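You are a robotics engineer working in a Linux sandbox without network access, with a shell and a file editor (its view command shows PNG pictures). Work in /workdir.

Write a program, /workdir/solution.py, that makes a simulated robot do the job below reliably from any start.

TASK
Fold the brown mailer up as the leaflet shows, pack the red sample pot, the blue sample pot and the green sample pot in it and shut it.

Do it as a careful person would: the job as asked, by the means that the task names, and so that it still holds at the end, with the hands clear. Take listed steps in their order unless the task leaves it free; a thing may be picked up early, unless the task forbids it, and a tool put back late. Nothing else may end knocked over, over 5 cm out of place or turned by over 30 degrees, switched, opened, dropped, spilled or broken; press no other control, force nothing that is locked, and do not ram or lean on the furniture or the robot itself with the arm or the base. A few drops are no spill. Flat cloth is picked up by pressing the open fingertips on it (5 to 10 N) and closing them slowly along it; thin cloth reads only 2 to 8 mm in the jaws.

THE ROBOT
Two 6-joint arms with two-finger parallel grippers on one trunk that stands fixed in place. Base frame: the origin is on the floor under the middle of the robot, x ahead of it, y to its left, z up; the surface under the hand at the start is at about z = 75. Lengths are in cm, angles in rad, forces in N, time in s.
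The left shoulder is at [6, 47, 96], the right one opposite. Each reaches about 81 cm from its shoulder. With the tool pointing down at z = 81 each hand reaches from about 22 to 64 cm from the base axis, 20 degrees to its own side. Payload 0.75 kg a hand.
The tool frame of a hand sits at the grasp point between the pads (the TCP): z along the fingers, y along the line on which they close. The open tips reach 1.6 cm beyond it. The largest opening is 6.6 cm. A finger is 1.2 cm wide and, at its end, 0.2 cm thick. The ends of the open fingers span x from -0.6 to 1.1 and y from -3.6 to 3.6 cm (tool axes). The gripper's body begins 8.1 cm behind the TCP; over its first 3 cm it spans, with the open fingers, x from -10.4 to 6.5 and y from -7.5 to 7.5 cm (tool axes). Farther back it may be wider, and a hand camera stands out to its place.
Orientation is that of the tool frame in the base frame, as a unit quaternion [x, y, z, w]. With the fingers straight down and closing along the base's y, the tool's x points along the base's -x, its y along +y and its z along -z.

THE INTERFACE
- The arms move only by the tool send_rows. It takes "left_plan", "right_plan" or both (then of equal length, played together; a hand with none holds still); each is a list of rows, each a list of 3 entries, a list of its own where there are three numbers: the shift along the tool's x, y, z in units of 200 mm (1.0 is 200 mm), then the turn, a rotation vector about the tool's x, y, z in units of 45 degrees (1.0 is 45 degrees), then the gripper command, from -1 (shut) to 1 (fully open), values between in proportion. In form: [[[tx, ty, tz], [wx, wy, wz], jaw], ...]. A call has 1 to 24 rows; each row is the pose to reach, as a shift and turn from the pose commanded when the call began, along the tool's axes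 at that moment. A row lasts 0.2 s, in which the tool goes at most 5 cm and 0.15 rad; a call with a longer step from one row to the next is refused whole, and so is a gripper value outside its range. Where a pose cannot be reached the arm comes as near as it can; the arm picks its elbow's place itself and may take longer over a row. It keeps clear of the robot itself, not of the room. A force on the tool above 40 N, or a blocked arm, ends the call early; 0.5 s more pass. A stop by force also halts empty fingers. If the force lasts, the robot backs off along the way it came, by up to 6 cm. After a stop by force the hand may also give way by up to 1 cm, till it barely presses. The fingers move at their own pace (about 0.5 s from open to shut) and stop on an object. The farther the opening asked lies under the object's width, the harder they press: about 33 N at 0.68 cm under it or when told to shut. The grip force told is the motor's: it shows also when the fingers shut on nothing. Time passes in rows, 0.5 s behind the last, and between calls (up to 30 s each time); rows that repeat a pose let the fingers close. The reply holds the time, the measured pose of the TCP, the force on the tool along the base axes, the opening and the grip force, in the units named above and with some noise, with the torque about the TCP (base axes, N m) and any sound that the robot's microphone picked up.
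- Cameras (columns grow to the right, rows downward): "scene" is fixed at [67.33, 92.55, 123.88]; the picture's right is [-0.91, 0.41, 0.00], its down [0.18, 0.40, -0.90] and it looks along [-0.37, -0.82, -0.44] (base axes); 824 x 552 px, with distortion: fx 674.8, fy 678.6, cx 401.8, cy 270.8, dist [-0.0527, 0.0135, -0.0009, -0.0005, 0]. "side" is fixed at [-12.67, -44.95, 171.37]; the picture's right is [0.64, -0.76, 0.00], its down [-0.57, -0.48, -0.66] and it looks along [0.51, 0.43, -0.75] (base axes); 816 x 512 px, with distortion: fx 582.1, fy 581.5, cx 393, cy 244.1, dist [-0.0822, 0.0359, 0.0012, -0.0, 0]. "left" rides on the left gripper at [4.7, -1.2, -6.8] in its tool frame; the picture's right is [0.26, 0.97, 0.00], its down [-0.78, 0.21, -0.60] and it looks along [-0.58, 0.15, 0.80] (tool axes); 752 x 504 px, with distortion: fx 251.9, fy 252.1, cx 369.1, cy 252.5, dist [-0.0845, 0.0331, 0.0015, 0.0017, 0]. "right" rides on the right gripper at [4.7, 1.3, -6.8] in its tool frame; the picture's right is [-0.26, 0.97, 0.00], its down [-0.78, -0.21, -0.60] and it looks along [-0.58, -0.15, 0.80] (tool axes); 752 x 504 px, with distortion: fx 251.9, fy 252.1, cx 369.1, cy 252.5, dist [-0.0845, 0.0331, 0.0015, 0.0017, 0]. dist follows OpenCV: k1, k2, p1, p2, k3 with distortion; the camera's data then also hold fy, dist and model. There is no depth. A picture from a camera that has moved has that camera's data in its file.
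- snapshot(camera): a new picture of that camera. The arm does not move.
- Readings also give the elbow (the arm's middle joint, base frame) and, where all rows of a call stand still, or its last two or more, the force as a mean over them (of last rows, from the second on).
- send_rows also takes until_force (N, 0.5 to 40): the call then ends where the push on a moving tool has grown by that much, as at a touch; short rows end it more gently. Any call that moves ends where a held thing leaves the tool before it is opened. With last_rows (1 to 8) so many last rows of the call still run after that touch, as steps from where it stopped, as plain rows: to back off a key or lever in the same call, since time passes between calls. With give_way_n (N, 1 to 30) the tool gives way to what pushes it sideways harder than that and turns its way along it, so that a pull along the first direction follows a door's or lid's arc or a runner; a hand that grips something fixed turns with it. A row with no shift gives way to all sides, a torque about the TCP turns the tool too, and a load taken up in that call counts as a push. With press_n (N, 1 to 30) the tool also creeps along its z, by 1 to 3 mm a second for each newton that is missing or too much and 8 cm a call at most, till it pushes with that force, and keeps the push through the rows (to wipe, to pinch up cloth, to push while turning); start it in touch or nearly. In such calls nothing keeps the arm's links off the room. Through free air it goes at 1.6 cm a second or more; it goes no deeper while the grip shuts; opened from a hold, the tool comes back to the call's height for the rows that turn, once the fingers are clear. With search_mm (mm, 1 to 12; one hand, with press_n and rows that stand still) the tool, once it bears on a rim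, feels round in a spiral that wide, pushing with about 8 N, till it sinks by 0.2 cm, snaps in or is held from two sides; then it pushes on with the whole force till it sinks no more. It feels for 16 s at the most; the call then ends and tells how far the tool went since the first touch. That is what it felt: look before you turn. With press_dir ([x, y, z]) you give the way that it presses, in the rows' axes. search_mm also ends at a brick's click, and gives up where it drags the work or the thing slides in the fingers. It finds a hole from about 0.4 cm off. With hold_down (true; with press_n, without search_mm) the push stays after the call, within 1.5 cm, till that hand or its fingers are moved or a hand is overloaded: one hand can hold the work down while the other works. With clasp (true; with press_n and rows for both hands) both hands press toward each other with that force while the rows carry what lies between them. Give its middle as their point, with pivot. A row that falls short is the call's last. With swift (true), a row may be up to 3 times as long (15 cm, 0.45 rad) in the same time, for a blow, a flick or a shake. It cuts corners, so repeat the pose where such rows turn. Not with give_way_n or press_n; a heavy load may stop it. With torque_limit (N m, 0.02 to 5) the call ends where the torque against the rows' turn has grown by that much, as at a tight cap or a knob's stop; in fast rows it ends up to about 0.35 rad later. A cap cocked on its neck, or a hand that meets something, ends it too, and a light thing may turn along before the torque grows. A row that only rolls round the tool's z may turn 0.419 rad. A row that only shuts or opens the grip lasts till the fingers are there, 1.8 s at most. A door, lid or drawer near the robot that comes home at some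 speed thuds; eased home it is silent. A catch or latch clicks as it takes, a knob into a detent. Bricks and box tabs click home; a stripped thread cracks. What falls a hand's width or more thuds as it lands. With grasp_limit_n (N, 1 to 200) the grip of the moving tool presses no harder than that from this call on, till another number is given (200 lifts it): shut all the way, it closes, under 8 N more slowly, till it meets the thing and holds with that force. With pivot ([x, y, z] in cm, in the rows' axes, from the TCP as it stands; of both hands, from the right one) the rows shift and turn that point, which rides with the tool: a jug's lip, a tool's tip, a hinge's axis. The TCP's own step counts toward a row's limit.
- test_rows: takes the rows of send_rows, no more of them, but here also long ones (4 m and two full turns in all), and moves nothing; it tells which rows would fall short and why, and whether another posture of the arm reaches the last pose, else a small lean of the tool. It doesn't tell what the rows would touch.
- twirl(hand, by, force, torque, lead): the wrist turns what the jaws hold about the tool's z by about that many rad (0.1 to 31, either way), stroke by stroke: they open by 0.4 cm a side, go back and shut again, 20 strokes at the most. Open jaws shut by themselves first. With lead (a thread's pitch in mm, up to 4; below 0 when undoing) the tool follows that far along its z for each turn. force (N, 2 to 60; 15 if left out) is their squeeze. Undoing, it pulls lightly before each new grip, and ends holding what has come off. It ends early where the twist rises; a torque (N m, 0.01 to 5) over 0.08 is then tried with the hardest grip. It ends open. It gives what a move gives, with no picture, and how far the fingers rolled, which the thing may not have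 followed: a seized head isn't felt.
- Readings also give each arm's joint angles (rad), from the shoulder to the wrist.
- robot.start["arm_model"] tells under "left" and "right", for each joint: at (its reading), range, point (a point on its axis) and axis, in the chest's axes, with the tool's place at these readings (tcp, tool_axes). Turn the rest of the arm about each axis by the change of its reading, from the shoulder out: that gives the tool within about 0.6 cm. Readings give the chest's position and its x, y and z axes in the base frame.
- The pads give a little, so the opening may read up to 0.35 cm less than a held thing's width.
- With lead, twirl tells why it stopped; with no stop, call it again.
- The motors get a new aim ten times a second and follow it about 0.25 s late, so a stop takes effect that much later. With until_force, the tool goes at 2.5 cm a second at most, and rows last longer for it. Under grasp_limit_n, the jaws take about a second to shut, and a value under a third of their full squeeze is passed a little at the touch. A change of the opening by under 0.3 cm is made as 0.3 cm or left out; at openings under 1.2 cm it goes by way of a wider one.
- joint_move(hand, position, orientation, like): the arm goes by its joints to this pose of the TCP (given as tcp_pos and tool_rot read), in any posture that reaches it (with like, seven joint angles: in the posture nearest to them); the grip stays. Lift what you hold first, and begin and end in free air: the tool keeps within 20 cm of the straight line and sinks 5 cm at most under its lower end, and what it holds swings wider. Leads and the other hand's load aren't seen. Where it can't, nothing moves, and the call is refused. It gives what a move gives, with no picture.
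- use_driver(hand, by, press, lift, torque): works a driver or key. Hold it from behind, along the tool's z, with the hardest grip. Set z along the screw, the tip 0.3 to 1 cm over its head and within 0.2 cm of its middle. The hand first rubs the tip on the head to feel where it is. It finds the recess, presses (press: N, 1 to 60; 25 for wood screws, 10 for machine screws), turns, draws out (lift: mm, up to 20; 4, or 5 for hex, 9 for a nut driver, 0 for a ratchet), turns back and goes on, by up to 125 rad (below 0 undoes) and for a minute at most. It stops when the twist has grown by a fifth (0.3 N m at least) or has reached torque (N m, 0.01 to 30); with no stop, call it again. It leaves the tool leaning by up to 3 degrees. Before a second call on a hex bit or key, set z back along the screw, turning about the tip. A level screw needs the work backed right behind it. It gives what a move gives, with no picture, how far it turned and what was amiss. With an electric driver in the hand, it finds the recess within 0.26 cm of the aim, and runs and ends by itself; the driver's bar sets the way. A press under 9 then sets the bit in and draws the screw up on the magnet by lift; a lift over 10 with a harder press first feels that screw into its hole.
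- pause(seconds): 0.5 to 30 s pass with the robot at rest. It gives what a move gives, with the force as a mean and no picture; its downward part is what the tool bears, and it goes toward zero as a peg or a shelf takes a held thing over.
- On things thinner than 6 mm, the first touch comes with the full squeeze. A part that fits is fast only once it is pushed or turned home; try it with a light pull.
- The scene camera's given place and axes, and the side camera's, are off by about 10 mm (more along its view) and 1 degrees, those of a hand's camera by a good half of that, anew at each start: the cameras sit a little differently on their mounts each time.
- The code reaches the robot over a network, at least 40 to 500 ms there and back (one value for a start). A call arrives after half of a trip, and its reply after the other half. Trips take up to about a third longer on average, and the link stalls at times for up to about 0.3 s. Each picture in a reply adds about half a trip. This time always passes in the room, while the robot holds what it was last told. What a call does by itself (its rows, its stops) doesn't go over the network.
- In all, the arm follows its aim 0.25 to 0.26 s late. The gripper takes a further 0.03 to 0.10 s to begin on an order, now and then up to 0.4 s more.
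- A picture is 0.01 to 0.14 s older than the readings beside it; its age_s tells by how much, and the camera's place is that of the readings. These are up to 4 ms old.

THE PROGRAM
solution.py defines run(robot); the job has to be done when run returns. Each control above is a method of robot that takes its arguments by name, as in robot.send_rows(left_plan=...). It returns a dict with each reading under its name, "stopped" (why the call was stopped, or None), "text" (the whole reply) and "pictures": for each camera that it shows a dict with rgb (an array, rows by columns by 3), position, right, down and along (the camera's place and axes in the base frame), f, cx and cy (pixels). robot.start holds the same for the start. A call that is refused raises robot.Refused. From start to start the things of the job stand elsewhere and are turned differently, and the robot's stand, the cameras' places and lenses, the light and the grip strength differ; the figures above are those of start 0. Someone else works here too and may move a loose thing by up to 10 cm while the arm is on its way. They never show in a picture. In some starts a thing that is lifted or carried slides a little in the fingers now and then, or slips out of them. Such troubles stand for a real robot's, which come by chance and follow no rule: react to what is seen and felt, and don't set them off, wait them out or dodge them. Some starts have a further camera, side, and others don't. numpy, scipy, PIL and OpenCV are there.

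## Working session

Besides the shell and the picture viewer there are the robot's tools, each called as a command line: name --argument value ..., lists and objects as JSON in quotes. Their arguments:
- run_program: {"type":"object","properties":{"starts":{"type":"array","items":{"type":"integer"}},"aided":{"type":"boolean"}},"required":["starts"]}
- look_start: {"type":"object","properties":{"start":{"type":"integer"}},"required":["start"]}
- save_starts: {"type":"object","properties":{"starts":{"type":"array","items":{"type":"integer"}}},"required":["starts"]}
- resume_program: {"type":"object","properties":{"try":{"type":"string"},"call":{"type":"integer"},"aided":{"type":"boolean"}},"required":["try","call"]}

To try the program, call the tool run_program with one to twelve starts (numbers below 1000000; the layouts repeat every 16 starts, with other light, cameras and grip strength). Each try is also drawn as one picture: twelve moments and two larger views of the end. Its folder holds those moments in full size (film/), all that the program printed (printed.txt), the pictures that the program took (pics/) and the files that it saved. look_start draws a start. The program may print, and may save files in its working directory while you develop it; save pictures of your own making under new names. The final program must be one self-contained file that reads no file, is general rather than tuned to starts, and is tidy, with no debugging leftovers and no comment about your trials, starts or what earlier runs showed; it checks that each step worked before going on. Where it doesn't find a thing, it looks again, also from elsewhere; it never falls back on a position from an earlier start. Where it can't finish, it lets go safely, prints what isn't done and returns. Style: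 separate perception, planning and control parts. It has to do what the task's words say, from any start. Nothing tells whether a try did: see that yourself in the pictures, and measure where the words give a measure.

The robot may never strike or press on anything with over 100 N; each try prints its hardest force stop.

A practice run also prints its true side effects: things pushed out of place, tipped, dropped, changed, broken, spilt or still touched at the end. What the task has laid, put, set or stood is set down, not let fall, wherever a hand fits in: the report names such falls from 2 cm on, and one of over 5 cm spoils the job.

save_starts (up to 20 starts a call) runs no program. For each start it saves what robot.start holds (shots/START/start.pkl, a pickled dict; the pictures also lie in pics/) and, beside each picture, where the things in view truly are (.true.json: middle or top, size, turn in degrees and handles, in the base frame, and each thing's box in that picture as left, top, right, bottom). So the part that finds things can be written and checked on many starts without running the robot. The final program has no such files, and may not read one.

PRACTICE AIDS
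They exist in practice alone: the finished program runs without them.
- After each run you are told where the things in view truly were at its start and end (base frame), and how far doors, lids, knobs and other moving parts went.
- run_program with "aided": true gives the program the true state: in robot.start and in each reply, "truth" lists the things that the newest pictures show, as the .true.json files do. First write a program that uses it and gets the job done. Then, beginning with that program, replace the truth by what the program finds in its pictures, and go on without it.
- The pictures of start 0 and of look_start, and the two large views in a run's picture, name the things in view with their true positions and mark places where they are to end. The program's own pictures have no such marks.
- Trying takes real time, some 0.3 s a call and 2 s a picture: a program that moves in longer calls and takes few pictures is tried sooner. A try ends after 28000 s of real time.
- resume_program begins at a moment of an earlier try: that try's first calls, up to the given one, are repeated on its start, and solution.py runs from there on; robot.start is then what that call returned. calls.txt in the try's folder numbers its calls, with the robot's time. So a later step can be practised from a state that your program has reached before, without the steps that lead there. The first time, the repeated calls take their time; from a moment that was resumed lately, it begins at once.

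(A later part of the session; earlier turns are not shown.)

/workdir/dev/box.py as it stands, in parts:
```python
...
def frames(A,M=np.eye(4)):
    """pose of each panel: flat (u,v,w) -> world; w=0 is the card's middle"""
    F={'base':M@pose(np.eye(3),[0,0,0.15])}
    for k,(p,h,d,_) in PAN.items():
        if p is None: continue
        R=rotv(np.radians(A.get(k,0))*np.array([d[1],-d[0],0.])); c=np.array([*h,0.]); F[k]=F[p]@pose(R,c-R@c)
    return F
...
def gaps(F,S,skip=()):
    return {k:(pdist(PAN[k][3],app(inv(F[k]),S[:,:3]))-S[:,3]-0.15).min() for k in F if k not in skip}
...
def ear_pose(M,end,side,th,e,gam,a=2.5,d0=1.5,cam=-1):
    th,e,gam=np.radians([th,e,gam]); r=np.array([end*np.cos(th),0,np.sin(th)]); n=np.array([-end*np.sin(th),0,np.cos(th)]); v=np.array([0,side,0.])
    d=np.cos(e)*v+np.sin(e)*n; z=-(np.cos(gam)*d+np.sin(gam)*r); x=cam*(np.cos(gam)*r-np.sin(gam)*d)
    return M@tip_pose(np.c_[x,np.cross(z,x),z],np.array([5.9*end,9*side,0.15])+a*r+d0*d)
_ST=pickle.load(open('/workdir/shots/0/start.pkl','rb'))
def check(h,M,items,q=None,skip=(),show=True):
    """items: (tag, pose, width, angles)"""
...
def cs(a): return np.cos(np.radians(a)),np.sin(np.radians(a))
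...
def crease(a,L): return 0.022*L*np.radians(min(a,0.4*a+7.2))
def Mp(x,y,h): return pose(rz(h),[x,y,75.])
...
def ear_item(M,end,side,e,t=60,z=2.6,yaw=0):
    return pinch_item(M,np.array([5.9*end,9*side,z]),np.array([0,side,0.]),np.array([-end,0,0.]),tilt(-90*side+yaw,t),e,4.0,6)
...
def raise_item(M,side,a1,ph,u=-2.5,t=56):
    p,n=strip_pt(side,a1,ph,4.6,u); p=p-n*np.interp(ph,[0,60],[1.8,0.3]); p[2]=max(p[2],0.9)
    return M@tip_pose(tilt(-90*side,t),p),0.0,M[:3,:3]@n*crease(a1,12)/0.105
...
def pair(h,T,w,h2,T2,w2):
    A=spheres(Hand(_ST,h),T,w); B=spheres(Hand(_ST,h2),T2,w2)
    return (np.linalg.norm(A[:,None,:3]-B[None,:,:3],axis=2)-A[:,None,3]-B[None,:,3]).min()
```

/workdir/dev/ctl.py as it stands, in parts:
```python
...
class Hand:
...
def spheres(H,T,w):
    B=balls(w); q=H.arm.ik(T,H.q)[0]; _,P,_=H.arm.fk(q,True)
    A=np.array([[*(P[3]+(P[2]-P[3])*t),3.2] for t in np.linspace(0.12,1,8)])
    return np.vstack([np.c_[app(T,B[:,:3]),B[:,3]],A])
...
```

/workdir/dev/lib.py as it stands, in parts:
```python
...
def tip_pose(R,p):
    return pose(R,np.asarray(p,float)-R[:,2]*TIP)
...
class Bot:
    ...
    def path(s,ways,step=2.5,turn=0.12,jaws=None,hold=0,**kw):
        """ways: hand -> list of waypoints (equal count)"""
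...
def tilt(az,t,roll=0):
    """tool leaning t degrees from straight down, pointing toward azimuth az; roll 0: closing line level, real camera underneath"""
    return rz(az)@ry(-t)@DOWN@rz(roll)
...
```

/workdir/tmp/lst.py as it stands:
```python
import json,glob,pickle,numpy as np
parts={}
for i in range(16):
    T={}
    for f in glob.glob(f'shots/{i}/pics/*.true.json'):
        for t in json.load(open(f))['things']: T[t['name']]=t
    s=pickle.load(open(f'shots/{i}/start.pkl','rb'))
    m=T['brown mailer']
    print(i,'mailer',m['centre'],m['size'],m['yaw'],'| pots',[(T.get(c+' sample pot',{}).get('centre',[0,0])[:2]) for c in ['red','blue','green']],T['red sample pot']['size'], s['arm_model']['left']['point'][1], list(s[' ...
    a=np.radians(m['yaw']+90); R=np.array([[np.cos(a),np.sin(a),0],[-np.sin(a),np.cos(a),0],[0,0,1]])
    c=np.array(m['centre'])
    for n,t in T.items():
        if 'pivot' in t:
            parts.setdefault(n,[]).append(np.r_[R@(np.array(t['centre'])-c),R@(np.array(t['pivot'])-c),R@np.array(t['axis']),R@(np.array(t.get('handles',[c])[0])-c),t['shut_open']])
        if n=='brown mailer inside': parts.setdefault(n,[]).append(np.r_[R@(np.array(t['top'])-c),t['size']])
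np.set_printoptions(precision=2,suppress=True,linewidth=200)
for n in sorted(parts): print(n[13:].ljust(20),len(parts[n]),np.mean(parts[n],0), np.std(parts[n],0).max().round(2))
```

```bash
cd /workdir && cat runs/026_start3/solution.py; cat runs/026_start3/log.txt; tail -3 runs/026_start3/calls.txt; cat runs/025_start3/solution.py; cat runs/023_start3/solution.py; cat runs/022_start3/solution.py
```

```text
import sys; sys.path.insert(0,'/workdir/dev')
from box import *
def run(robot):
    quiet(); b=resumed(robot,'/workdir/runs/025_start3/state.pkl'); b.M=mframe(b); h='left'
    R=ori(b,-90,10,-90); low_finger(b,h,R); jump(b,h,b.at(h,R,P(b,-8.3,15.1,7)),np.array([0,1,1,0,1,0]))
    T=flift(b,h,(-8.3,14.3),-90,5.3,90,far=False); b.pause(6)
    b.to(h,[T(a) for a in (75,60,50)],push=[0,0,0]); b.by(h,b.M[:3,1]*2); b.by(h,Z*6); rep(b,'free',h,'scene')
    b.H[h].point=np.array([0,0,TIP]); M=b.M; e0=max(48,truth_angles(b)['Lfear']); d=M[:3,:3]@np.array([0,*cs(e0)])
    b.pause(); b.save('ear.pkl')
    G=lambda th,e,k=0: sh(ear_pose(M,-1,1,th,e,30,a=2.5,d0=1.8),d*k)
    jump(b,h,G(0,e0,4.5),np.array([0.1,0.4,2.6,-0.94,-0.74,-2]))
    b.to(h,G(0,e0,4.2),jaw=J(3)); b.trim(h); b.to(h,G(0,e0,4)); b.say('pre',h)
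    b.to(h,G(0,e0),step=0.8); b.say('in',h)
    b.to(h,G(0,e0),jaw=-1,hold=4); b.say('shut',h); rep(b,'shut',h,keep=True)
    path=[(15,54),(30,50),(45,43),(60,32),(75,18),(90,0),(105,-15),(120,-25),(135,-32),(150,-36),(165,-38)]
    b.to(h,[G(*p) for p in path],step=1,turn=0.08); b.say('over',h); b.pause(25); rep(b,'over',h,'scene','side',keep=True)
    b.to(h,[G(*p) for p in path[9:4:-1]]+[G(90,20),G(90,35)],step=1); b.pause(3); b.to(h,G(90,20)); b.to(h,G(90,20),jaw=J(4),hold=3)
    b.to(h,b.aim(h)@pose(np.eye(3),[0,0,-6])); b.by(h,Z*8); rep(b,'free',h,'scene','side')
    b.pause(); b.save()
  jump [0.29 0.17 2.16 0.24 0.79 0.  ] [ 0.29  0.17  2.17  0.25  0.79 -0.01] None 174.9
[78] touch l t=180 pt [-8.34 15.23 -0.03] err [ 0.04 -0.13 -0.02] felt [-0.2 -0.2  2. ] w 6.6
[79] in l t=183 pt [-8.35 14.33 -0.04] err [ 0.05 -1.23 -0.  ] felt [ 0.7 -3.2  3.1] w 6.6
[80] lift 35 l t=186 pt [-8.47 11.85  2.88] err [0.16 0.5  0.11] felt [-1.  -0.   7.6] w 6.6
[81] lift 70 l t=189 pt [-8.62 10.18  4.73] err [0.27 0.61 0.06] felt [-0.1 -0.1  5.1] w 6.6
[82] lift 90 l t=191 pt [-8.76  8.64  4.53] err [0.41 0.39 0.23] felt [-0.2 -0.3  5. ] w 6.6
[88] free: mailer [43.6, 20.8, 75.2] -6.0 0 back=93 Lbear=82 Lfear=53 Rbear=-11
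  jump [ 0.02  0.23  2.63 -1.17 -0.66 -1.79] [ 0.02  0.23  2.62 -1.17 -0.65 -1.78] None 206.7
[92] pre l t=209 pt [-8.58 12.42  4.7 ] err [0.18 0.06 0.09] felt [0.  0.1 0.1] w 3.0
[93] in l t=211 pt [-8.49 10.02  1.55] err [0.09 0.06 0.04] felt [ 1.6 -0.7 -1.9] w 3.0
[94] shut l t=213 pt [-8.29  9.42  2.1 ] err [-0.11  0.66 -0.51] felt [ 2.5 -0.2 -7.2] w 0.31
[95] shut: mailer [43.6, 20.8, 75.2] -6.0 0 back=93 Lbear=82 Lfear=44 Rbear=-11
[98] over l t=226 pt [-4.11 11.61  1.47] err [ 0.34 -1.19  0.4 ] felt [ 0.6 -2.6 -1.4] w 0.65
[102] over: mailer [45.3, 20.3, 75.3] -11.0 1 front=150 back=93 Lbear=82 Lfear=-31 Rbear=-11 Rfear=-35 Rout=-4 Rin=2
[112] free: mailer [44.7, 20.6, 75.2] -9.0 0 front=150 back=93 Lbear=82 Lfear=6 Rbear=-11 Rfear=-18
111 269.4 s snapshot
112 269.7 s snapshot
113 271.1 s pause
import sys; sys.path.insert(0,'/workdir/dev')
from box import *
def run(robot):
    quiet(); b=resumed(robot,'/workdir/runs/023_start3/state.pkl'); b.M=mframe(b); h='left'; M=b.M
    G=lambda th,e,k=0: ear_pose(M,1,1,th,e,30,a=2.5,d0=1.8+k)
    path=[(90,0),(105,-15),(120,-25),(135,-30),(150,-32),(165,-32)]
    b.to(h,[G(*p) for p in path],step=1); b.say('over',h); b.pause(30); rep(b,'held',h,'scene',keep=True)
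    b.to(h,[G(*p) for p in path[::-1]],step=1); b.to(h,G(90,0),jaw=J(5),hold=4); rep(b,'open',h,'scene',keep=True); print(b.truth['left back ear'],b.truth['left lid wing'],b.truth['right lid wing'])
    b.to(h,G(90,0),jaw=-1,hold=4)
    b.to(h,[G(90,e) for e in range(0,141,10)],step=1); b.say('ear',h); b.pause(30); rep(b,'ear',h,'scene',keep=True)
    b.to(h,[G(90,e) for e in range(130,85,-10)],step=1); b.to(h,G(90,90),jaw=J(5),hold=3); b.to(h,G(90,90,5)); b.by(h,Z*12); rep(b,'free',h,'scene')
    b.pause(); b.save()
import sys; sys.path.insert(0,'/workdir/dev')
from box import *
def run(robot):
    quiet(); b=resumed(robot,'/workdir/runs/022_start3/ear.pkl'); b.M=mframe(b); h='left'
    M=b.M; e0=52; d=M[:3,:3]@np.array([0,*cs(e0)])
    G=lambda th,e,k=0: sh(ear_pose(M,1,1,th,e,30,a=2.5,d0=1.8),d*k)
    jump(b,h,G(0,e0,4.5),np.array([0,1,1,-2.5,-1.6,2.8]))
    b.to(h,G(0,e0,4.2),jaw=J(3)); b.trim(h); b.to(h,G(0,e0,4)); b.say('pre',h)
    b.to(h,G(0,e0),step=0.8); b.say('in',h)
    b.to(h,G(0,e0),jaw=-1,hold=4); b.say('shut',h); rep(b,'shut',h,keep=True)
    b.pause(); b.save('grip.pkl')
    path=[(0,e0),(15,54),(30,50),(45,43),(60,32),(75,18),(90,0),(105,-15),(120,-28),(135,-36),(150,-40),(165,-42),(172,-42)]
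    b.to(h,[G(*p) for p in path[1:7]],step=1); b.say('90',h); rep(b,'swing','scene','side',keep=True)
    for i in (7,9,11,12):
        j=i+2 if i<11 else i+1
        b.to(h,[G(*p) for p in path[i:j]],step=1); b.say(str(path[j-1]),h); rep(b,'swing',h,'side',keep=True)
    b.to(h,[G(*p) for p in path[11:5:-1]],step=1); b.say('back',h); rep(b,'back',h,'scene',keep=True)
    b.pause(); b.save()
    b.to(h,G(90,0),jaw=J(4),hold=4); rep(b,'open',h,'scene','side',keep=True)
import sys; sys.path.insert(0,'/workdir/dev')
from box import *
def run(robot):
    quiet(); b=resumed(robot,'/workdir/runs/017_start3/held.pkl'); b.M=mframe(b); h='left'
    T=flift(b,h,(8.5,14.3),-90,5.3,105,look=(h,))
    b.to(h,[T(a) for a in (90,75,60,50)],push=[0,0,0]); b.by(h,b.M[:3,1]*2); b.by(h,Z*6); rep(b,'free',h,'scene')
    b.H[h].point=np.array([0,0,TIP]); M=b.M; e0=truth_angles(b)['Lbear']
    b.pause(); b.save('ear.pkl')
    G=lambda th,e,k=0: ear_pose(M,1,1,th,e,30,a=2.5,d0=1.8)@pose(np.eye(3),[0,0,-k])
    jump(b,h,G(0,e0,6),np.array([0,1,1,-2.5,-1.6,2.8]))
    b.to(h,G(0,e0,5),jaw=J(3)); b.trim(h); b.to(h,G(0,e0,4.5)); b.say('pre',h); rep(b,'pre',h,keep=True)
    b.to(h,G(0,e0),step=0.8); b.say('in',h); rep(b,'in',h,keep=True)
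    b.to(h,G(0,e0),jaw=-1,hold=4); b.say('shut',h); rep(b,'shut',h,keep=True)
    b.pause(); b.save('grip.pkl')
    path=[(0,e0),(15,54),(30,50),(45,43),(60,32),(75,18),(90,0),(105,-15),(120,-28),(135,-36),(150,-40),(163,-42)]
    for i in range(1,12,2):
        b.to(h,[G(*p) for p in path[i:i+2]],step=1); b.say(str(path[min(i+1,11)]),h); rep(b,'swing',h,'scene',keep=True)
    b.to(h,[G(*p) for p in path[10:5:-1]],step=1); b.say('back',h); rep(b,'back',h,'scene',keep=True)
    b.pause(); b.save()
```

View /workdir/tmp/m.png

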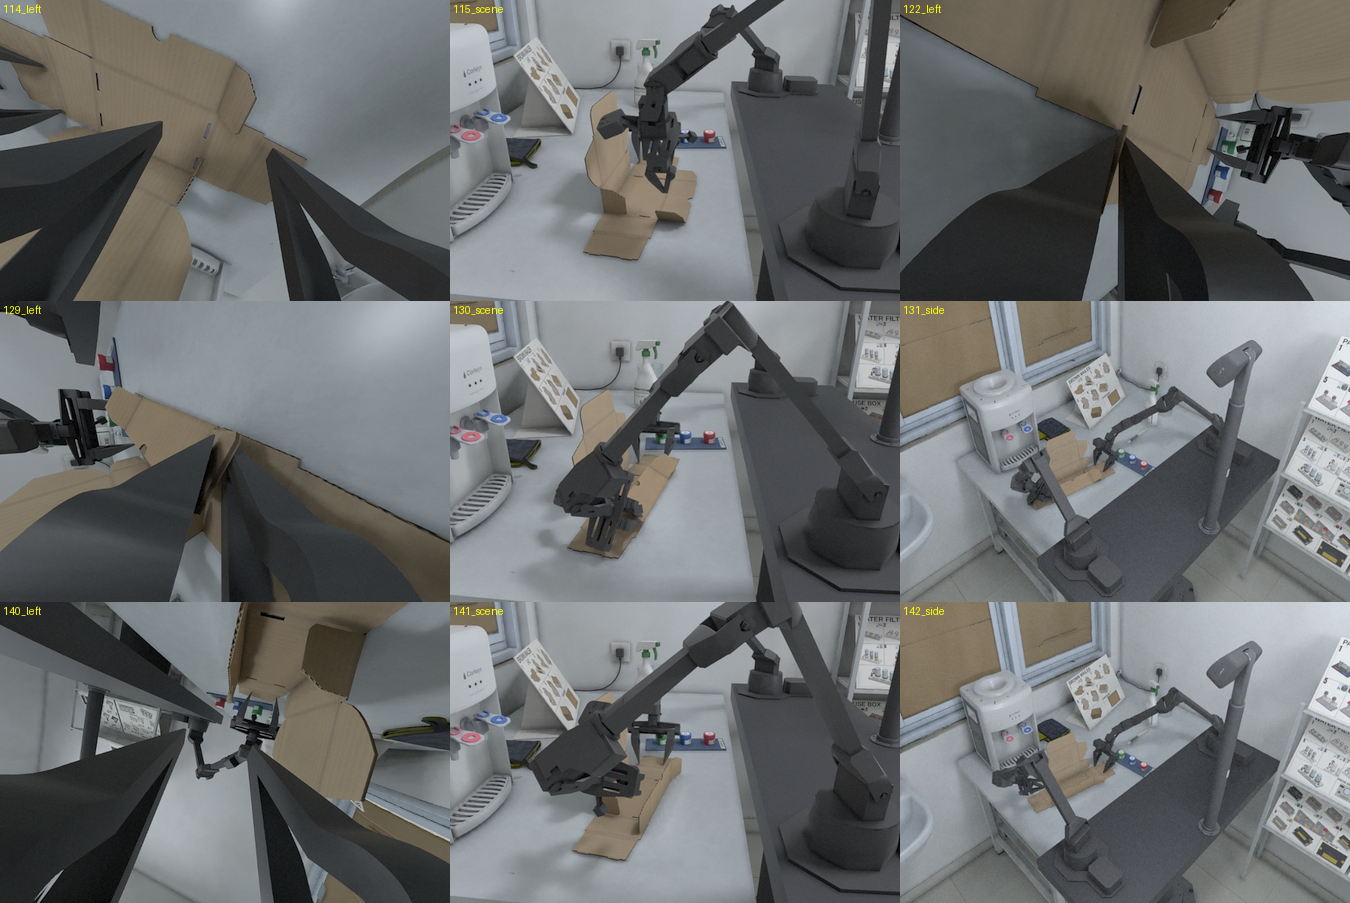

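View /workdir/start0/pics/000_scene.png

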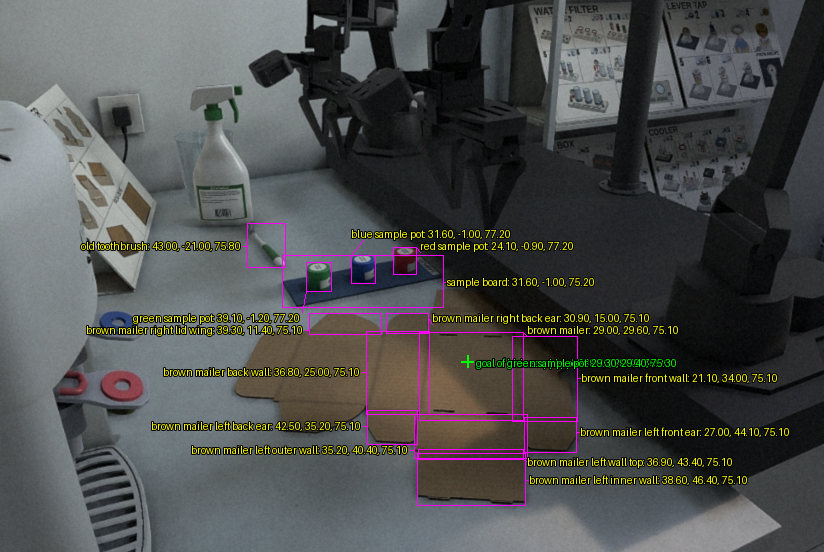

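View /workdir/tmp/leaf.png

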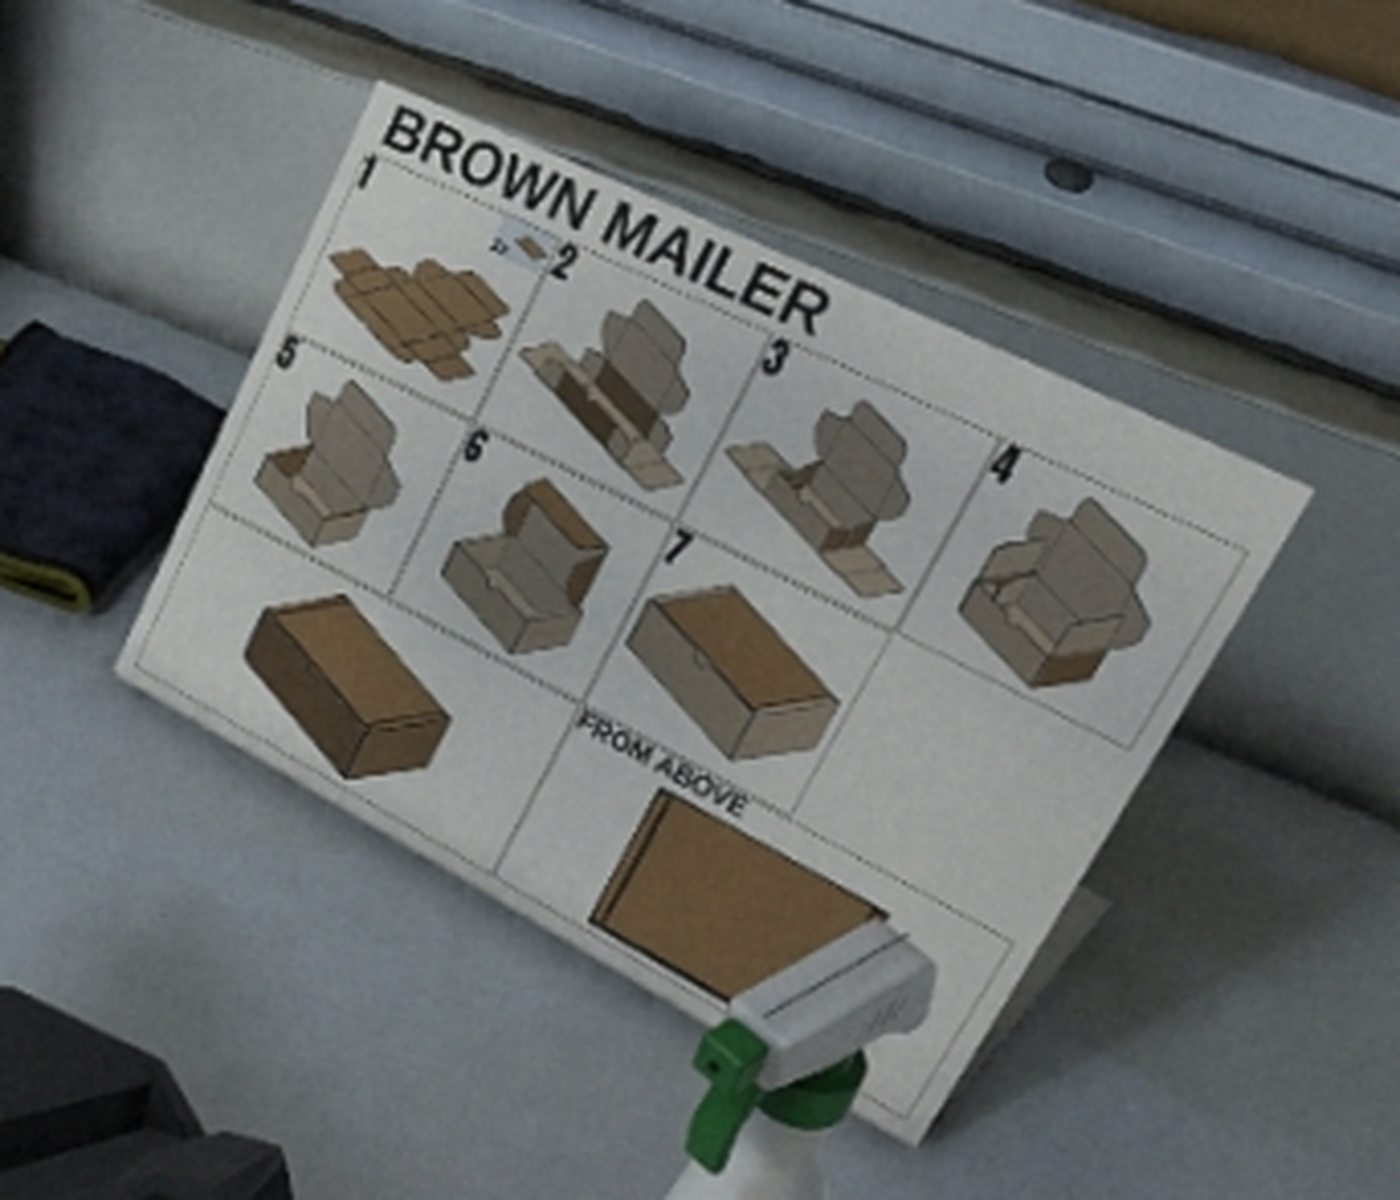

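```bash
cd /workdir && cat > tmp/t2.py <<'E'
import sys; sys.path.insert(0,'/workdir/dev')
from box import *
A={'back':85,'front':88,'Lbear':82,'Lfear':80}
def score(h,items):
    H=Hand(_ST,h); out=[]
    for T,w in items:
        try: q=H.arm.ik(T,H.q)[0]
        except Unreachable: return None
        H.q=q; S=spheres(H,T,w); big=S[S[:,3]>1]
        out.append([(np.hypot(np.maximum(S[:,0]-18,0),np.maximum(S[:,2]-83.3,0))-S[:,3]).min(),abs(q[4]),1.22-q[1],q[2]])
    return np.min(out,0)
for x in (34,37,40,43):
  for y in (18,21,24,27):
    s=''
    for hd in (-25,-15,-5,5,15):
        M=Mp(x,y,hd)
        it=[ear_item(M,end,-1,e,t=55)[:2] for end in (1,-1) for e in (-25,45,90,135)]+[raise_item(M,-1,a,p)[:2] for a,p in ((0,0),(45,65),(90,130))]
        r=score('right',it); s+=' | '+('      -        ' if r is None else '%4.1f %.2f %.2f'%tuple(r[:3]))
    print(x,y,s)
E
python3 tmp/t2.py; python3 tmp/lst.py 2>/dev/null | head -40
```

```text
0 mailer [29.0, 29.6, 75.1] [18.6, 11.8, 0.3] -120.0 | pots [[24.1, -0.9], [31.6, -1.0], [39.1, -1.2]] [3.8, 3.8, 3.4] [6.0, 47.0, 0.0] ['scene', 'right', 'left', 'side']
1 mailer [33.2, 17.3, 75.1] [18.6, 11.8, 0.3] -108.0 | pots [[36.7, -25.7], [35.0, -18.4], [33.2, -11.1]] [3.8, 3.8, 3.4] [6.0, 47.0, 0.0] ['scene', 'right', 'left', 'side']
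2 mailer [34.0, 26.7, 75.1] [18.6, 11.8, 0.3] -91.0 | pots [[35.1, -16.3], [35.7, -8.8], [36.3, -1.3]] [3.8, 3.8, 3.4] [6.0, 47.0, 0.0] ['scene', 'right', 'left', 'side']
3 mailer [41.7, 22.1, 75.1] [18.6, 11.8, 0.3] -90.0 | pots [[27.2, -13.0], [34.6, -12.2], [42.1, -11.4]] [3.8, 3.8, 3.4] [6.0, 47.0, 0.0] ['scene', 'right', 'left', 'side']
4 mailer [30.0, 18.4, 75.1] [18.6, 11.8, 0.3] -25.0 | pots [[44.7, -11.2], [50.0, -5.8], [55.2, -0.5]] [3.8, 3.8, 3.4] [6.0, 47.0, 0.0] ['scene', 'right', 'left', 'side']
5 mailer [30.9, 19.9, 75.1] [18.6, 11.8, 0.3] -92.0 | pots [[28.1, -14.1], [35.6, -14.1], [43.1, -14.2]] [3.8, 3.8, 3.4] [6.0, 47.0, 0.0] ['scene', 'right', 'left', 'side']
6 mailer [42.1, 24.4, 75.1] [18.6, 11.8, 0.3] -87.0 | pots [[30.0, -5.5], [37.4, -6.3], [44.9, -7.1]] [3.8, 3.8, 3.4] [6.0, 47.0, 0.0] ['scene', 'right', 'left', 'side']
7 mailer [40.5, 14.2, 75.1] [18.6, 11.8, 0.3] -54.0 | pots [[38.6, -16.9], [34.4, -23.1], [30.2, -29.3]] [3.8, 3.8, 3.4] [6.0, 47.0, 0.0] ['scene', 'right', 'left', 'side']
8 mailer [41.7, 24.4, 75.1] [18.6, 11.8, 0.3] -51.0 | pots [[28.3, 0.1], [35.7, -0.6], [43.2, -1.3]] [3.8, 3.8, 3.4] [6.0, 47.0, 0.0] ['scene', 'right', 'left', 'side']
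9 mailer [32.8, 16.7, 75.1] [18.6, 11.8, 0.3] -61.0 | pots [[28.0, -11.3], [35.5, -11.8], [43.0, -12.2]] [3.8, 3.8, 3.4] [6.0, 47.0, 0.0] ['scene', 'right', 'left', 'side']
10 mailer [26.6, 32.2, 75.1] [18.6, 11.8, 0.3] -101.0 | pots [[33.6, -3.0], [33.0, -10.4], [32.4, -17.9]] [3.8, 3.8, 3.4] [6.0, 47.0, 0.0] ['scene', 'right', 'left', 'side']
11 mailer [36.1, 9.7, 75.1] [18.6, 11.8, 0.3] -80.0 | pots [[37.0, -18.7], [44.4, -18.1], [51.9, -17.4]] [3.8, 3.8, 3.4] [6.0, 47.0, 0.0] ['scene', 'right', 'left', 'side']
12 mailer [37.7, 11.9, 75.1] [18.6, 11.8, 0.3] -83.0 | pots [[27.1, -22.8], [34.6, -22.5], [42.1, -22.1]] [3.8, 3.8, 3.4] [6.0, 47.0, 0.0] ['scene', 'right', 'left', 'side']
13 mailer [28.3, 8.8, 75.1] [18.6, 11.8, 0.3] -58.0 | pots [[28.0, -35.4], [25.9, -28.2], [23.8, -21.0]] [3.8, 3.8, 3.4] [6.0, 47.0, 0.0] ['scene', 'right', 'left', 'side']
14 mailer [30.0, 16.7, 75.1] [18.6, 11.8, 0.3] -85.0 | pots [[39.6, -12.5], [47.1, -13.1], [54.6, -13.7]] [3.8, 3.8, 3.4] [6.0, 47.0, 0.0] ['scene', 'right', 'left', 'side']
15 mailer [39.4, 14.7, 75.1] [18.6, 11.8, 0.3] -47.0 | pots [[27.4, -15.1], [34.9, -16.3], [42.3, -17.5]] [3.8, 3.8, 3.4] [6.0, 47.0, 0.0] ['scene', 'right', 'left', 'side']
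er paddle            1 [36.29 -4.7  19.9  39.16 -5.9  20.7  -0.37 -0.92  0.   34.78 -4.08 19.7   0.   20.  ] 0.0
back wall            14 [ 9.06 -0.01  0.    5.89 -0.01  0.   -0.   -1.    0.    0.    0.    0.   90.    0.  ] 0.07
front wall           15 [-9.03 -0.01  0.   -5.92 -0.01  0.    0.    1.    0.    0.    0.    0.   90.    0.  ] 0.06
inside               16 [ 0.39  0.01  0.2  14.2   9.1 ] 0.04
left back ear        9 [ 8.93 11.61  0.    9.12  8.97  0.    1.    0.    0.    8.52 13.69  0.   90.    0.  ] 0.07
left front ear       10 [-8.93 11.62  0.   -9.14  8.98  0.    1.   -0.    0.   -8.54 13.68  0.   90.    0.  ] 0.09
left inner wall      3 [-0.02 19.38  0.    0.01 16.28  0.    1.    0.    0.    0.01 21.7   0.   90.    0.  ] 0.14
left lid wing        3 [18.03 10.54  0.   17.75  8.21  0.    1.   -0.    0.   19.2  12.79  0.   90.    0.  ] 0.08
left outer wall      14 [-0.   12.49  0.   -0.    9.3   0.    1.   -0.    0.    0.    0.    0.   90.    0.  ] 0.07
left wall top        8 [-0.05 15.99  0.   -0.06 15.61  0.    1.    0.    0.    0.    0.    0.   90.    0.  ] 0.08
lid                  7 [17.93 -0.01  0.   12.18 -0.04  0.   -0.   -1.    0.    0.    0.    0.   90.    0.  ] 0.1
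right back ear       13 [  8.91 -11.61   0.     9.12  -9.     0.    -1.    -0.     0.     8.51 -13.71   0.    90.     0.  ] 0.07
right front ear      12 [ -8.94 -11.62   0.    -9.14  -8.97   0.    -1.     0.     0.    -8.55 -13.68   0.    90.     0.  ] 0.07
right inner wall     12 [ -0.03 -19.41   0.    -0.04 -16.32   0.    -1.     0.     0.    -0.03 -21.74   0.    90.     0.  ] 0.09
right lid wing       5 [ 17.97 -10.64   0.    17.73  -8.28   0.    -1.     0.     0.    19.17 -12.88   0.    90.     0.  ] 0.06
right outer wall     14 [ -0.02 -12.51   0.    -0.01  -9.33   0.    -1.     0.     0.     0.     0.     0.    90.     0.  ] 0.06
right wall top       13 [ -0.03 -16.     0.    -0.04 -15.62   0.    -1.     0.     0.     0.     0.     0.    90.     0.  ] 0.07
tuck flap            1 [26.42 -0.16  0.   23.65 -0.09  0.    0.   -1.    0.   28.46 -0.17  0.   90.    0.  ] 0.0
trigger              2 [-10.22 -62.07  22.4   -9.95 -62.34  24.7   -0.64  -0.74   0.   -10.72 -61.62  21.9    0.    20.  ] 11.55Traceback (most recent call last):
  File "/workdir/tmp/t2.py", line 18, in <module>
    r=score('right',it); s+=' | '+('      -        ' if r is None else '%4.1f %.2f %.2f'%tuple(r[:3]))
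  File "/workdir/tmp/t2.py", line 5, in score
    H=Hand(_ST,h); out=[]
           ^^^
NameError: name '_ST' is not defined
```

```bash
cd /workdir && sed -i 's/^from box import \*/from box import *\nfrom box import _ST/' tmp/t2.py && python3 tmp/t2.py
```

```text
34 18  | -2.8 0.10 0.37 | -2.0 0.15 0.35 | -1.7 0.35 0.28 |  1.7 0.52 0.18 |       -        
34 21  | -2.8 0.10 0.30 | -2.0 0.12 0.28 | -1.7 0.31 0.21 |  1.7 0.49 0.09 |       -        
34 24  | -2.8 0.03 0.22 | -2.0 0.07 0.20 | -1.7 0.27 0.12 |       -         |       -        
34 27  | -2.8 0.04 0.11 | -2.0 0.06 0.10 |       -         |       -         |       -        
37 18  | -2.1 0.05 0.35 | -1.7 0.19 0.30 |  0.7 0.37 0.23 |  4.7 0.55 0.11 |       -        
37 21  | -2.1 0.07 0.28 | -1.7 0.15 0.23 |  0.7 0.34 0.15 |       -         |       -        
37 24  | -2.1 0.05 0.19 | -1.7 0.11 0.14 |  0.7 0.32 0.04 |       -         |       -        
37 27  | -2.1 0.03 0.07 | -1.7 0.10 0.03 |       -         |       -         |       -        
40 18  | -1.7 0.01 0.31 |  0.3 0.23 0.25 |  3.7 0.40 0.16 |       -         |       -        
40 21  | -1.7 0.05 0.23 |  0.3 0.17 0.17 |  3.7 0.38 0.07 |       -         |       -        
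40 24  | -1.7 0.06 0.15 |  0.3 0.16 0.08 |       -         |       -         |       -        
40 27  |       -         |       -         |       -         |       -         |       -        
43 18  |  0.4 0.07 0.26 |  3.3 0.24 0.19 |  6.7 0.44 0.08 |       -         |       -        
43 21  |  0.4 0.01 0.18 |  3.3 0.21 0.10 |       -         |       -         |       -        
43 24  |  0.4 0.02 0.08 |       -         |       -         |       -         |       -        
43 27  |       -         |       -         |       -         |       -         |       -        
```

```bash
cd /workdir && sed -i 's/^_ST=pickle/ST=_ST=pickle/' dev/box.py && cat >> dev/box.py <<'E'
def hook_item(M,side,e,e1=60,gam=45,w=5.0,z=1.8):
    """outer pad behind the back ear's tip; tool lies in the plane that the ear has at e1"""
    T=ear_pose(M,1,side,90,e1,gam,a=z,d0=0); R=T[:3,:3]
    d=lambda e: M[:3,:3]@np.array([-cs(e)[1],side*cs(e)[0],0]); n=d(e1+90)
    tip=app(M,[5.9,9*side,z])+d(e)*5.3-d(e1)*np.interp(e,[0,e1],[1.5,2.5])-n*0.15
    return tip_pose(R,tip+n*w/2),w
def check2(h,M,items,other,q=None,skip=()):
    check(h,M,items,q,skip); print('  other',[round(float(pair(h,T,w,*other)),1) for _,T,w,_ in items])
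E
cat > tmp/t1.py <<'E'
import sys; sys.path.insert(0,'/workdir/dev')
from box import *
A={'back':85,'front':88,'Lbear':82}
for M in (Mp(44.7,20.6,-9),Mp(43,27.5,-8)):
    O=('right',M@tip_pose(tilt(80,42),[0,-20.5,0.3]),6.6)
    check('right',M,[('hold',O[1],6.6,A)])
    for side,n in ((1,'Lfear'),(-1,'Rfear')):
        print(n); check2('left',M,[(e,ear_pose(M,-1,side,90,e,95,a=3.2,d0=3.6),0.3,{**A,n:e}) for e in (-18,30,60,90,120,145)],O,skip=(n,))
    B={**A,'Lfear':85,'Rfear':85}
    print('hook'); check2('left',M,[(e,*hook_item(M,-1,e),{**B,'Rbear':e}) for e in (-20,0,30,60)]+[(e,ear_pose(M,1,-1,90,e,45,a=1.8,d0=2.8),0.3,{**B,'Rbear':e}) for e in (60,90,120,145)],O,skip=('Rbear',))
E
python3 tmp/t1.py
```

```text
hold q [ 0.83  0.77  1.62 -1.78 -0.28  1.48] dq 2.02 table 2.4 plat 13.3 {'Rin': -0.1}
Lfear
-18 q [ 0.41  0.38  2.01 -0.1   0.8  -0.93] dq 1.27 table 8.3 plat 15.2 {}
30 q [ 0.41  0.41  1.95 -0.12  0.76 -1.76] dq 0.83 table 8.3 plat 17.5 {}
60 q [ 0.42  0.43  1.92 -0.09  0.74 -2.29] dq 0.53 table 8.3 plat 16.3 {}
90 q [ 0.44  0.44  1.9  -0.04  0.72 -2.83] dq 0.54 table 8.3 plat 16.2 {}
120 q [0.46 0.44 1.9  0.03 0.72 2.9 ] dq 5.73 table 8.3 plat 16.8 {'front': 0.9}
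145 q [0.48 0.43 1.91 0.08 0.73 2.45] dq 0.45 table 8.3 plat 16.7 {'front': -0.0}
  other [22.5, 23.3, 24.2, 22.8, 21.8, 21.8]
Rfear
-18 q [0.86 0.63 1.54 0.1  0.94 1.91] dq 1.56 table 8.3 plat 12.1 {}
30 q [0.84 0.66 1.49 0.04 0.91 2.76] dq 0.85 table 8.3 plat 13.8 {}
60 q [ 0.82  0.66  1.48 -0.02  0.91 -2.99] dq 5.75 table 8.3 plat 14.4 {}
90 q [ 0.81  0.65  1.5  -0.07  0.92 -2.45] dq 0.54 table 8.3 plat 13.8 {}
120 q [ 0.8   0.63  1.54 -0.1   0.94 -1.92] dq 0.53 table 8.3 plat 13.9 {'front': 0.9}
145 q [ 0.79  0.61  1.58 -0.11  0.96 -1.48] dq 0.44 table 8.3 plat 14.7 {'front': -0.0}
  other [4.9, 3.8, 4.4, 4.9, 6.3, 6.9]
hook
-20 q [ 0.97  0.97  1.15 -0.93  1.03  1.85] dq 1.50 table 3.4 plat 16.3 {'back': -0.5, 'Rfear': 0.8, 'Rwing': 1.0}
0 q [ 1.    0.94  1.22 -0.94  1.03  1.9 ] dq 0.07 table 3.4 plat 15.2 {'Rfear': 0.4}
30 q [ 1.02  0.88  1.36 -0.97  1.    1.98] dq 0.14 table 3.4 plat 13.4 {'front': 0.6, 'Rfear': -0.7}
60 q [ 1.01  0.81  1.51 -1.02  0.95  2.06] dq 0.15 table 3.4 plat 12.4 {'front': -0.7, 'Rfear': -0.8}
60 q [ 1.02  0.86  1.38 -0.98  1.    1.99] dq 0.13 table 3.5 plat 13.2 {'front': 0.9, 'Rfear': 0.9}
90 q [ 0.92  0.67  1.8  -1.5   0.51  2.08] dq 0.52 table 3.5 plat 12.4 {'front': -1.3, 'Rfear': -0.7}
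120 q [ 0.71  0.6   1.96  0.09 -0.21 -0.07] dq 2.15 table 3.5 plat 15.7 {'front': -2.1}
145 q [ 0.52  0.64  1.87 -1.44 -0.42  0.97] dq 1.53 table 3.5 plat 18.8 {'front': 0.5, 'lid': -0.3}
  other [0.3, 1.1, 2.1, 2.9, 2.3, 5.3, 11.3, 14.1]
hold q [ 0.94  0.89  1.37  0.89  0.27 -1.11] dq 2.10 table 2.4 plat 12.1 {'Rin': -0.1}
Lfear
-18 q [ 0.25  0.29  2.17 -0.12  0.72 -1.06] dq 1.40 table 8.3 plat 13.5 {}
30 q [ 0.25  0.32  2.12 -0.13  0.68 -1.89] dq 0.83 table 8.3 plat 15.7 {}
60 q [ 0.26  0.33  2.09 -0.09  0.65 -2.43] dq 0.54 table 8.3 plat 14.7 {}
90 q [ 0.29  0.34  2.08 -0.02  0.64 -2.98] dq 0.55 table 8.3 plat 14.6 {}
120 q [0.31 0.34 2.08 0.05 0.64 2.75] dq 5.73 table 8.3 plat 15.2 {'front': 0.9}
145 q [0.33 0.33 2.09 0.1  0.66 2.29] dq 0.46 table 8.3 plat 15.0 {'front': -0.0}
  other [22.5, 23.3, 24.2, 22.8, 21.8, 21.8]
Rfear
-18 q [0.79 0.47 1.83 0.11 0.81 1.82] dq 1.48 table 8.3 plat 10.7 {}
30 q [0.76 0.5  1.79 0.05 0.78 2.68] dq 0.86 table 8.3 plat 12.4 {}
60 unreachable
90 q [ 0.72  0.5   1.79 -0.07  0.78 -2.51] dq 5.19 table 8.3 plat 12.5 {}
120 q [ 0.71  0.48  1.82 -0.11  0.8  -1.98] dq 0.54 table 8.3 plat 12.6 {'front': 0.9}
145 q [ 0.7   0.46  1.85 -0.12  0.82 -1.54] dq 0.44 table 8.3 plat 13.4 {'front': -0.0}Traceback (most recent call last):
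  File "/workdir/tmp/t1.py", line 8, in <module>
    print(n); check2('left',M,[(e,ear_pose(M,-1,side,90,e,95,a=3.2,d0=3.6),0.3,{**A,n:e}) for e in (-18,30,60,90,120,145)],O,skip=(n,))
              ~~~~~~^^^^^^^^^^^^^^^^^^^^^^^^^^^^^^^^^^^^^^^^^^^^^^^^^^^^^^^^^^^^^^^^^^^^^^^^^^^^^^^^^^^^^^^^^^^^^^^^^^^^^^^^^^^^^^^^^^^
  File "/workdir/dev/box.py", line 125, in check2
    check(h,M,items,q,skip); print('  other',[round(float(pair(h,T,w,*other)),1) for _,T,w,_ in items])
                                                          ~~~~^^^^^^^^^^^^^^
  File "/workdir/dev/box.py", line 116, in pair
    A=spheres(Hand(_ST,h),T,w); B=spheres(Hand(_ST,h2),T2,w2)
  File "/workdir/dev/ctl.py", line 104, in spheres
    B=balls(w); q=H.arm.ik(T,H.q)[0]; _,P,_=H.arm.fk(q,True)
                  ~~~~~~~~^^^^^^^
  File "/workdir/dev/lib.py", line 147, in ik
    if not c: raise Unreachable(str(T[:3,3]))
              ^^^^^^^^^^^^^^^^^^^^^^^^^^^^^^^
lib.Unreachable: [38.63 17.28 79.94]
```

```bash
cd /workdir && cat >> dev/box.py <<'E'
def hook_item(M,side,e,z=2.0,roll=0,az0=35):
    """closed fingers round the back ear's tip, pushing it in"""
    az=-side*np.interp(e,[0,60,140],[az0,az0,5]); t=np.interp(e,[0,60,100],[42,35,25])
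    d=lambda e: np.array([-cs(e)[1],side*cs(e)[0],0]); r=np.interp(e,[0,60],[4.5,4.0]); off=np.interp(e,[0,50,90,140],[1.5,0.9,0.7,0.9])
    p=np.array([5.9,9*side,z])+d(e)*r-d(e+90)*off
    return M@tip_pose(tilt(az,t,roll),p),0.0,M[:3,:3]@d(e+90)*crease(max(e,0),6)/0.045
E
cat > tmp/t1.py <<'E'
import sys; sys.path.insert(0,'/workdir/dev')
from box import *
A={'back':85,'front':88,'Lbear':82,'Rfear':-18}
for M in (Mp(44.7,20.6,-9),Mp(39,27.5,-3)):
    O=('right',M@tip_pose(tilt(80,42),[0,-20.8,0.3]),6.6)
    if M[0,3]>40:
      for side,n in ((1,'Lfear'),(-1,'Rfear')):
        print(n); check2('left',M,[(e,ear_pose(M,-1,side,90,e,108,a=3.2,d0=3.9,cam=1),0.3,{**A,n:e}) for e in (-18,60,90,120,145)],O,skip=(n,))
    for roll in (0,180):
      print('hook'); check2('left',M,[(e,*hook_item(M,-1,e,roll=roll)[:2],{**A,'Rbear':e}) for e in (-20,0,30,60,90,120,145)],O)
E
python3 tmp/t1.py
```

```text
Lfear
-18 q [ 0.51  0.46  1.9  -0.29  1.    2.42] dq 2.08 table 7.7 plat 15.5 {'front': 0.6}
60 q [ 0.51  0.38  2.05 -0.47  0.55  1.25] dq 1.17 table 7.7 plat 16.6 {'front': 0.9}
90 q [ 0.47  0.36  2.08 -0.25  0.41  0.53] dq 0.73 table 7.7 plat 16.6 {'front': 0.6}
120 q [ 0.43  0.36  2.09  0.2   0.4  -0.42] dq 0.95 table 7.7 plat 16.7 {'front': 0.2}
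145 q [ 0.4   0.38  2.06  0.43  0.5  -1.07] dq 0.65 table 7.7 plat 15.5 {'front': -0.3}
  other [24.9, 23.6, 23.2, 23.5, 22.1]
Rfear
-18 q [ 0.77  0.61  1.62  0.4   0.86 -1.53] dq 1.87 table 7.7 plat 12.9 {'front': 0.6}
60 q [ 0.84  0.56  1.71 -0.09  0.56  0.23] dq 1.75 table 7.7 plat 14.0 {'front': 0.9}
90 q [ 0.87  0.57  1.69 -0.33  0.67  0.95] dq 0.72 table 7.7 plat 13.9 {'front': 0.6}
120 q [ 0.89  0.61  1.63 -0.4   0.85  1.51] dq 0.56 table 7.7 plat 13.8 {'front': 0.2}
145 q [ 0.89  0.64  1.57 -0.37  1.01  1.9 ] dq 0.39 table 7.7 plat 13.6 {'front': -0.3}
  other [5.4, 6.4, 5.5, 6.0, 7.1]
hook
-20 q [ 0.96  1.08  0.89 -0.8   1.17  1.74] dq 1.40 table 4.1 plat 16.9 {'Rbear': -0.4, 'Rwing': 0.6}
0 q [ 0.99  1.06  0.93 -0.8   1.18  1.78] dq 0.04 table 4.1 plat 16.4 {'Rbear': -0.5}
30 q [ 1.01  0.97  1.09 -0.75  1.13  1.81] dq 0.16 table 4.7 plat 16.5 {'Rbear': -0.5}
60 q [ 0.99  0.88  1.25 -0.71  1.05  1.82] dq 0.16 table 5.1 plat 15.7 {'Rbear': -0.4}
90 q [ 0.92  0.74  1.47 -0.61  0.83  1.58] dq 0.25 table 5.7 plat 15.6 {'Rbear': -0.3, 'Rfear': 0.2}
120 q [ 0.85  0.67  1.6  -0.56  0.68  1.33] dq 0.25 table 5.8 plat 16.4 {'front': 0.3, 'Rbear': 0.1, 'Rfear': 0.5}
145 q [ 0.8   0.64  1.66 -0.54  0.58  1.15] dq 0.18 table 5.8 plat 17.5 {'front': 0.3, 'lid': 0.7, 'tuck': 0.7, 'Rbear': 0.3, 'Rfear': 0.7, 'Rwing': 0.9}
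  other [-2.2, -2.1, -0.7, 1.6, 4.0, 6.4, 8.2]
hook
-20 q [ 0.96  1.08  0.89 -0.8   1.17 -1.4 ] dq 1.74 table 4.4 plat 15.5 {'Rbear': -0.4, 'Rwing': -0.9}
0 q [ 0.99  1.06  0.93 -0.8   1.18 -1.36] dq 0.04 table 4.4 plat 13.9 {'Rbear': -0.5, 'Rwing': 0.7}
30 q [ 1.01  0.97  1.09 -0.75  1.13 -1.33] dq 0.16 table 4.7 plat 11.8 {'Rbear': -0.5}
60 q [ 0.99  0.88  1.25 -0.71  1.05 -1.32] dq 0.16 table 5.1 plat 10.8 {'Rbear': -0.4}
90 q [ 0.92  0.74  1.47 -0.61  0.83 -1.56] dq 0.25 table 5.7 plat 11.0 {'Rbear': -0.3}
120 q [ 0.85  0.67  1.6  -0.56  0.68 -1.82] dq 0.25 table 5.8 plat 11.8 {'Rbear': 0.1}
145 q [ 0.8   0.64  1.66 -0.54  0.58 -1.99] dq 0.18 table 5.8 plat 12.8 {'Rbear': 0.3}
  other [-2.2, -3.0, -1.5, 0.9, 4.0, 6.4, 8.2]
hook
-20 q [ 0.95  0.83  1.41 -0.88  1.05  2.03] dq 1.68 table 4.1 plat 15.9 {'Rbear': -0.4, 'Rwing': 0.6}
0 q [ 0.98  0.83  1.43 -0.87  1.06  2.05] dq 0.03 table 4.1 plat 14.7 {'Rbear': -0.5}
30 q [ 1.    0.76  1.53 -0.82  1.02  2.06] dq 0.10 table 4.7 plat 13.1 {'Rbear': -0.5}
60 q [ 0.99  0.69  1.65 -0.78  0.96  2.06] dq 0.12 table 5.1 plat 11.7 {'Rbear': -0.4}
90 q [ 0.92  0.56  1.84 -0.72  0.73  1.82] dq 0.24 table 5.7 plat 11.2 {'Rbear': -0.3, 'Rfear': 0.2}
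120 q [ 0.84  0.49  1.96 -0.72  0.57  1.6 ] dq 0.22 table 5.8 plat 11.6 {'front': 0.3, 'Rbear': 0.1, 'Rfear': 0.5}
145 q [ 0.78  0.46  2.01 -0.75  0.47  1.46] dq 0.14 table 5.8 plat 12.5 {'front': 0.3, 'lid': 0.7, 'tuck': 0.7, 'Rbear': 0.3, 'Rfear': 0.7, 'Rwing': 0.9}
  other [-2.2, -2.1, -0.7, 1.6, 4.0, 6.4, 8.2]
hook
-20 q [ 0.95  0.83  1.41 -0.88  1.05 -1.12] dq 1.46 table 4.4 plat 12.0 {'Rbear': -0.4, 'Rwing': -0.9}
0 q [ 0.98  0.83  1.43 -0.87  1.06 -1.09] dq 0.03 table 4.4 plat 10.5 {'Rbear': -0.5, 'Rwing': 0.7}
30 q [ 1.    0.76  1.53 -0.82  1.02 -1.08] dq 0.10 table 4.7 plat 8.3 {'Rbear': -0.5}
60 q [ 0.99  0.69  1.65 -0.78  0.96 -1.08] dq 0.12 table 5.1 plat 7.1 {'Rbear': -0.4}
90 q [ 0.92  0.56  1.84 -0.72  0.73 -1.32] dq 0.24 table 5.7 plat 7.0 {'Rbear': -0.3}
120 q [ 0.84  0.49  1.96 -0.72  0.57 -1.54] dq 0.22 table 5.8 plat 7.4 {'Rbear': 0.1}
145 q [ 0.78  0.46  2.01 -0.75  0.47 -1.68] dq 0.14 table 5.8 plat 8.2 {'Rbear': 0.3}
  other [-2.2, -3.0, -1.5, 0.9, 4.0, 6.4, 8.2]
```

```bash
cd /workdir && cat > tmp/t2.py <<'E'
import sys; sys.path.insert(0,'/workdir/dev')
from box import *
A={'back':85,'front':0,'Lbear':82}
M=Mp(39,27.5,-3); F=frames({**A,'Rbear':-10},M)
HL=Hand(ST,'left'); HR=Hand(ST,'right')
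for az,t,roll in ((35,42,0),(35,35,0),(25,35,0),(25,40,0),(15,40,0),(45,30,0),(35,30,0),(25,35,30),(25,35,-30),(25,35,-60),(25,35,60)):
    T=M@tip_pose(tilt(az,t,roll),[7.3,-14.4,2.0])
    try: S=spheres(HL,T,0)
    except Unreachable: print(az,t,roll,'unreach'); continue
    g=gaps(F,S); s='%d %d %d wing %.1f lid %.1f ear %.1f q1 %.2f|'%(az,t,roll,g['Rwing'],g['lid'],g['Rbear'],HL.arm.ik(T,HL.q)[0][1])
    for a2,t2,r2 in ((80,42,0),(80,42,180),(90,55,0),(100,50,0),(110,45,0),(100,45,180),(110,35,0)):
        T2=M@tip_pose(tilt(a2,t2,r2),[0,-21,0.3])
        try: B=spheres(HR,T2,6.6); s+=' %.1f'%(np.linalg.norm(S[:,None,:3]-B[None,:,:3],axis=2)-S[:,None,3]-B[None,:,3]).min()
        except Unreachable: s+='  - '
    print(s)
E
python3 tmp/t2.py
```

```text
35 42 0 wing 2.2 lid 5.7 ear -0.3 q1 0.84| -2.7 -1.1 0.9 0.1 -0.9 -1.6 -3.1
35 35 0 wing 0.9 lid 4.0 ear -0.4 q1 0.81| -1.9 -0.9 1.9 0.7 -0.5 -1.1 -3.4
25 35 0 wing 0.8 lid 3.7 ear -0.5 q1 0.75| -0.4 -1.3 2.6 1.8 0.5 -2.1 -1.6
25 40 0 wing 1.7 lid 4.8 ear -0.4 q1 0.77| -0.7 -1.7 2.1 1.5 0.5 -2.4 -1.4
15 40 0 wing 1.6 lid 4.3 ear -0.4 q1 0.71| 1.3 -1.6 3.4 2.3 1.4 -1.3 0.2
45 30 0 wing 0.3 lid 3.1 ear -0.5 q1 0.85| -1.8 -1.8 1.7 0.2 -1.4 -1.8 -4.2
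35 30 0 wing 0.3 lid 3.0 ear -0.5 q1 0.79| -0.8 -0.7 2.7 1.5 -0.1 -0.4 -2.8
25 35 30 wing 2.1 lid 3.5 ear -0.4 q1 0.75| -0.4 -1.3 2.6 1.8 0.5 -2.1 -1.6
25 35 -30 wing 1.2 lid 2.8 ear -0.3 q1 0.75| -0.4 -1.1 2.8 2.3 1.3 -0.7 -1.6
25 35 -60 wing 1.1 lid 4.3 ear -0.4 q1 0.75| -0.4 -1.2 2.5 1.6 0.7 -1.5 -1.6
25 35 60 wing 0.1 lid 3.5 ear -0.3 q1 0.75| -0.8 -1.1 0.8 -1.2 -2.7 -0.9 -2.1
```

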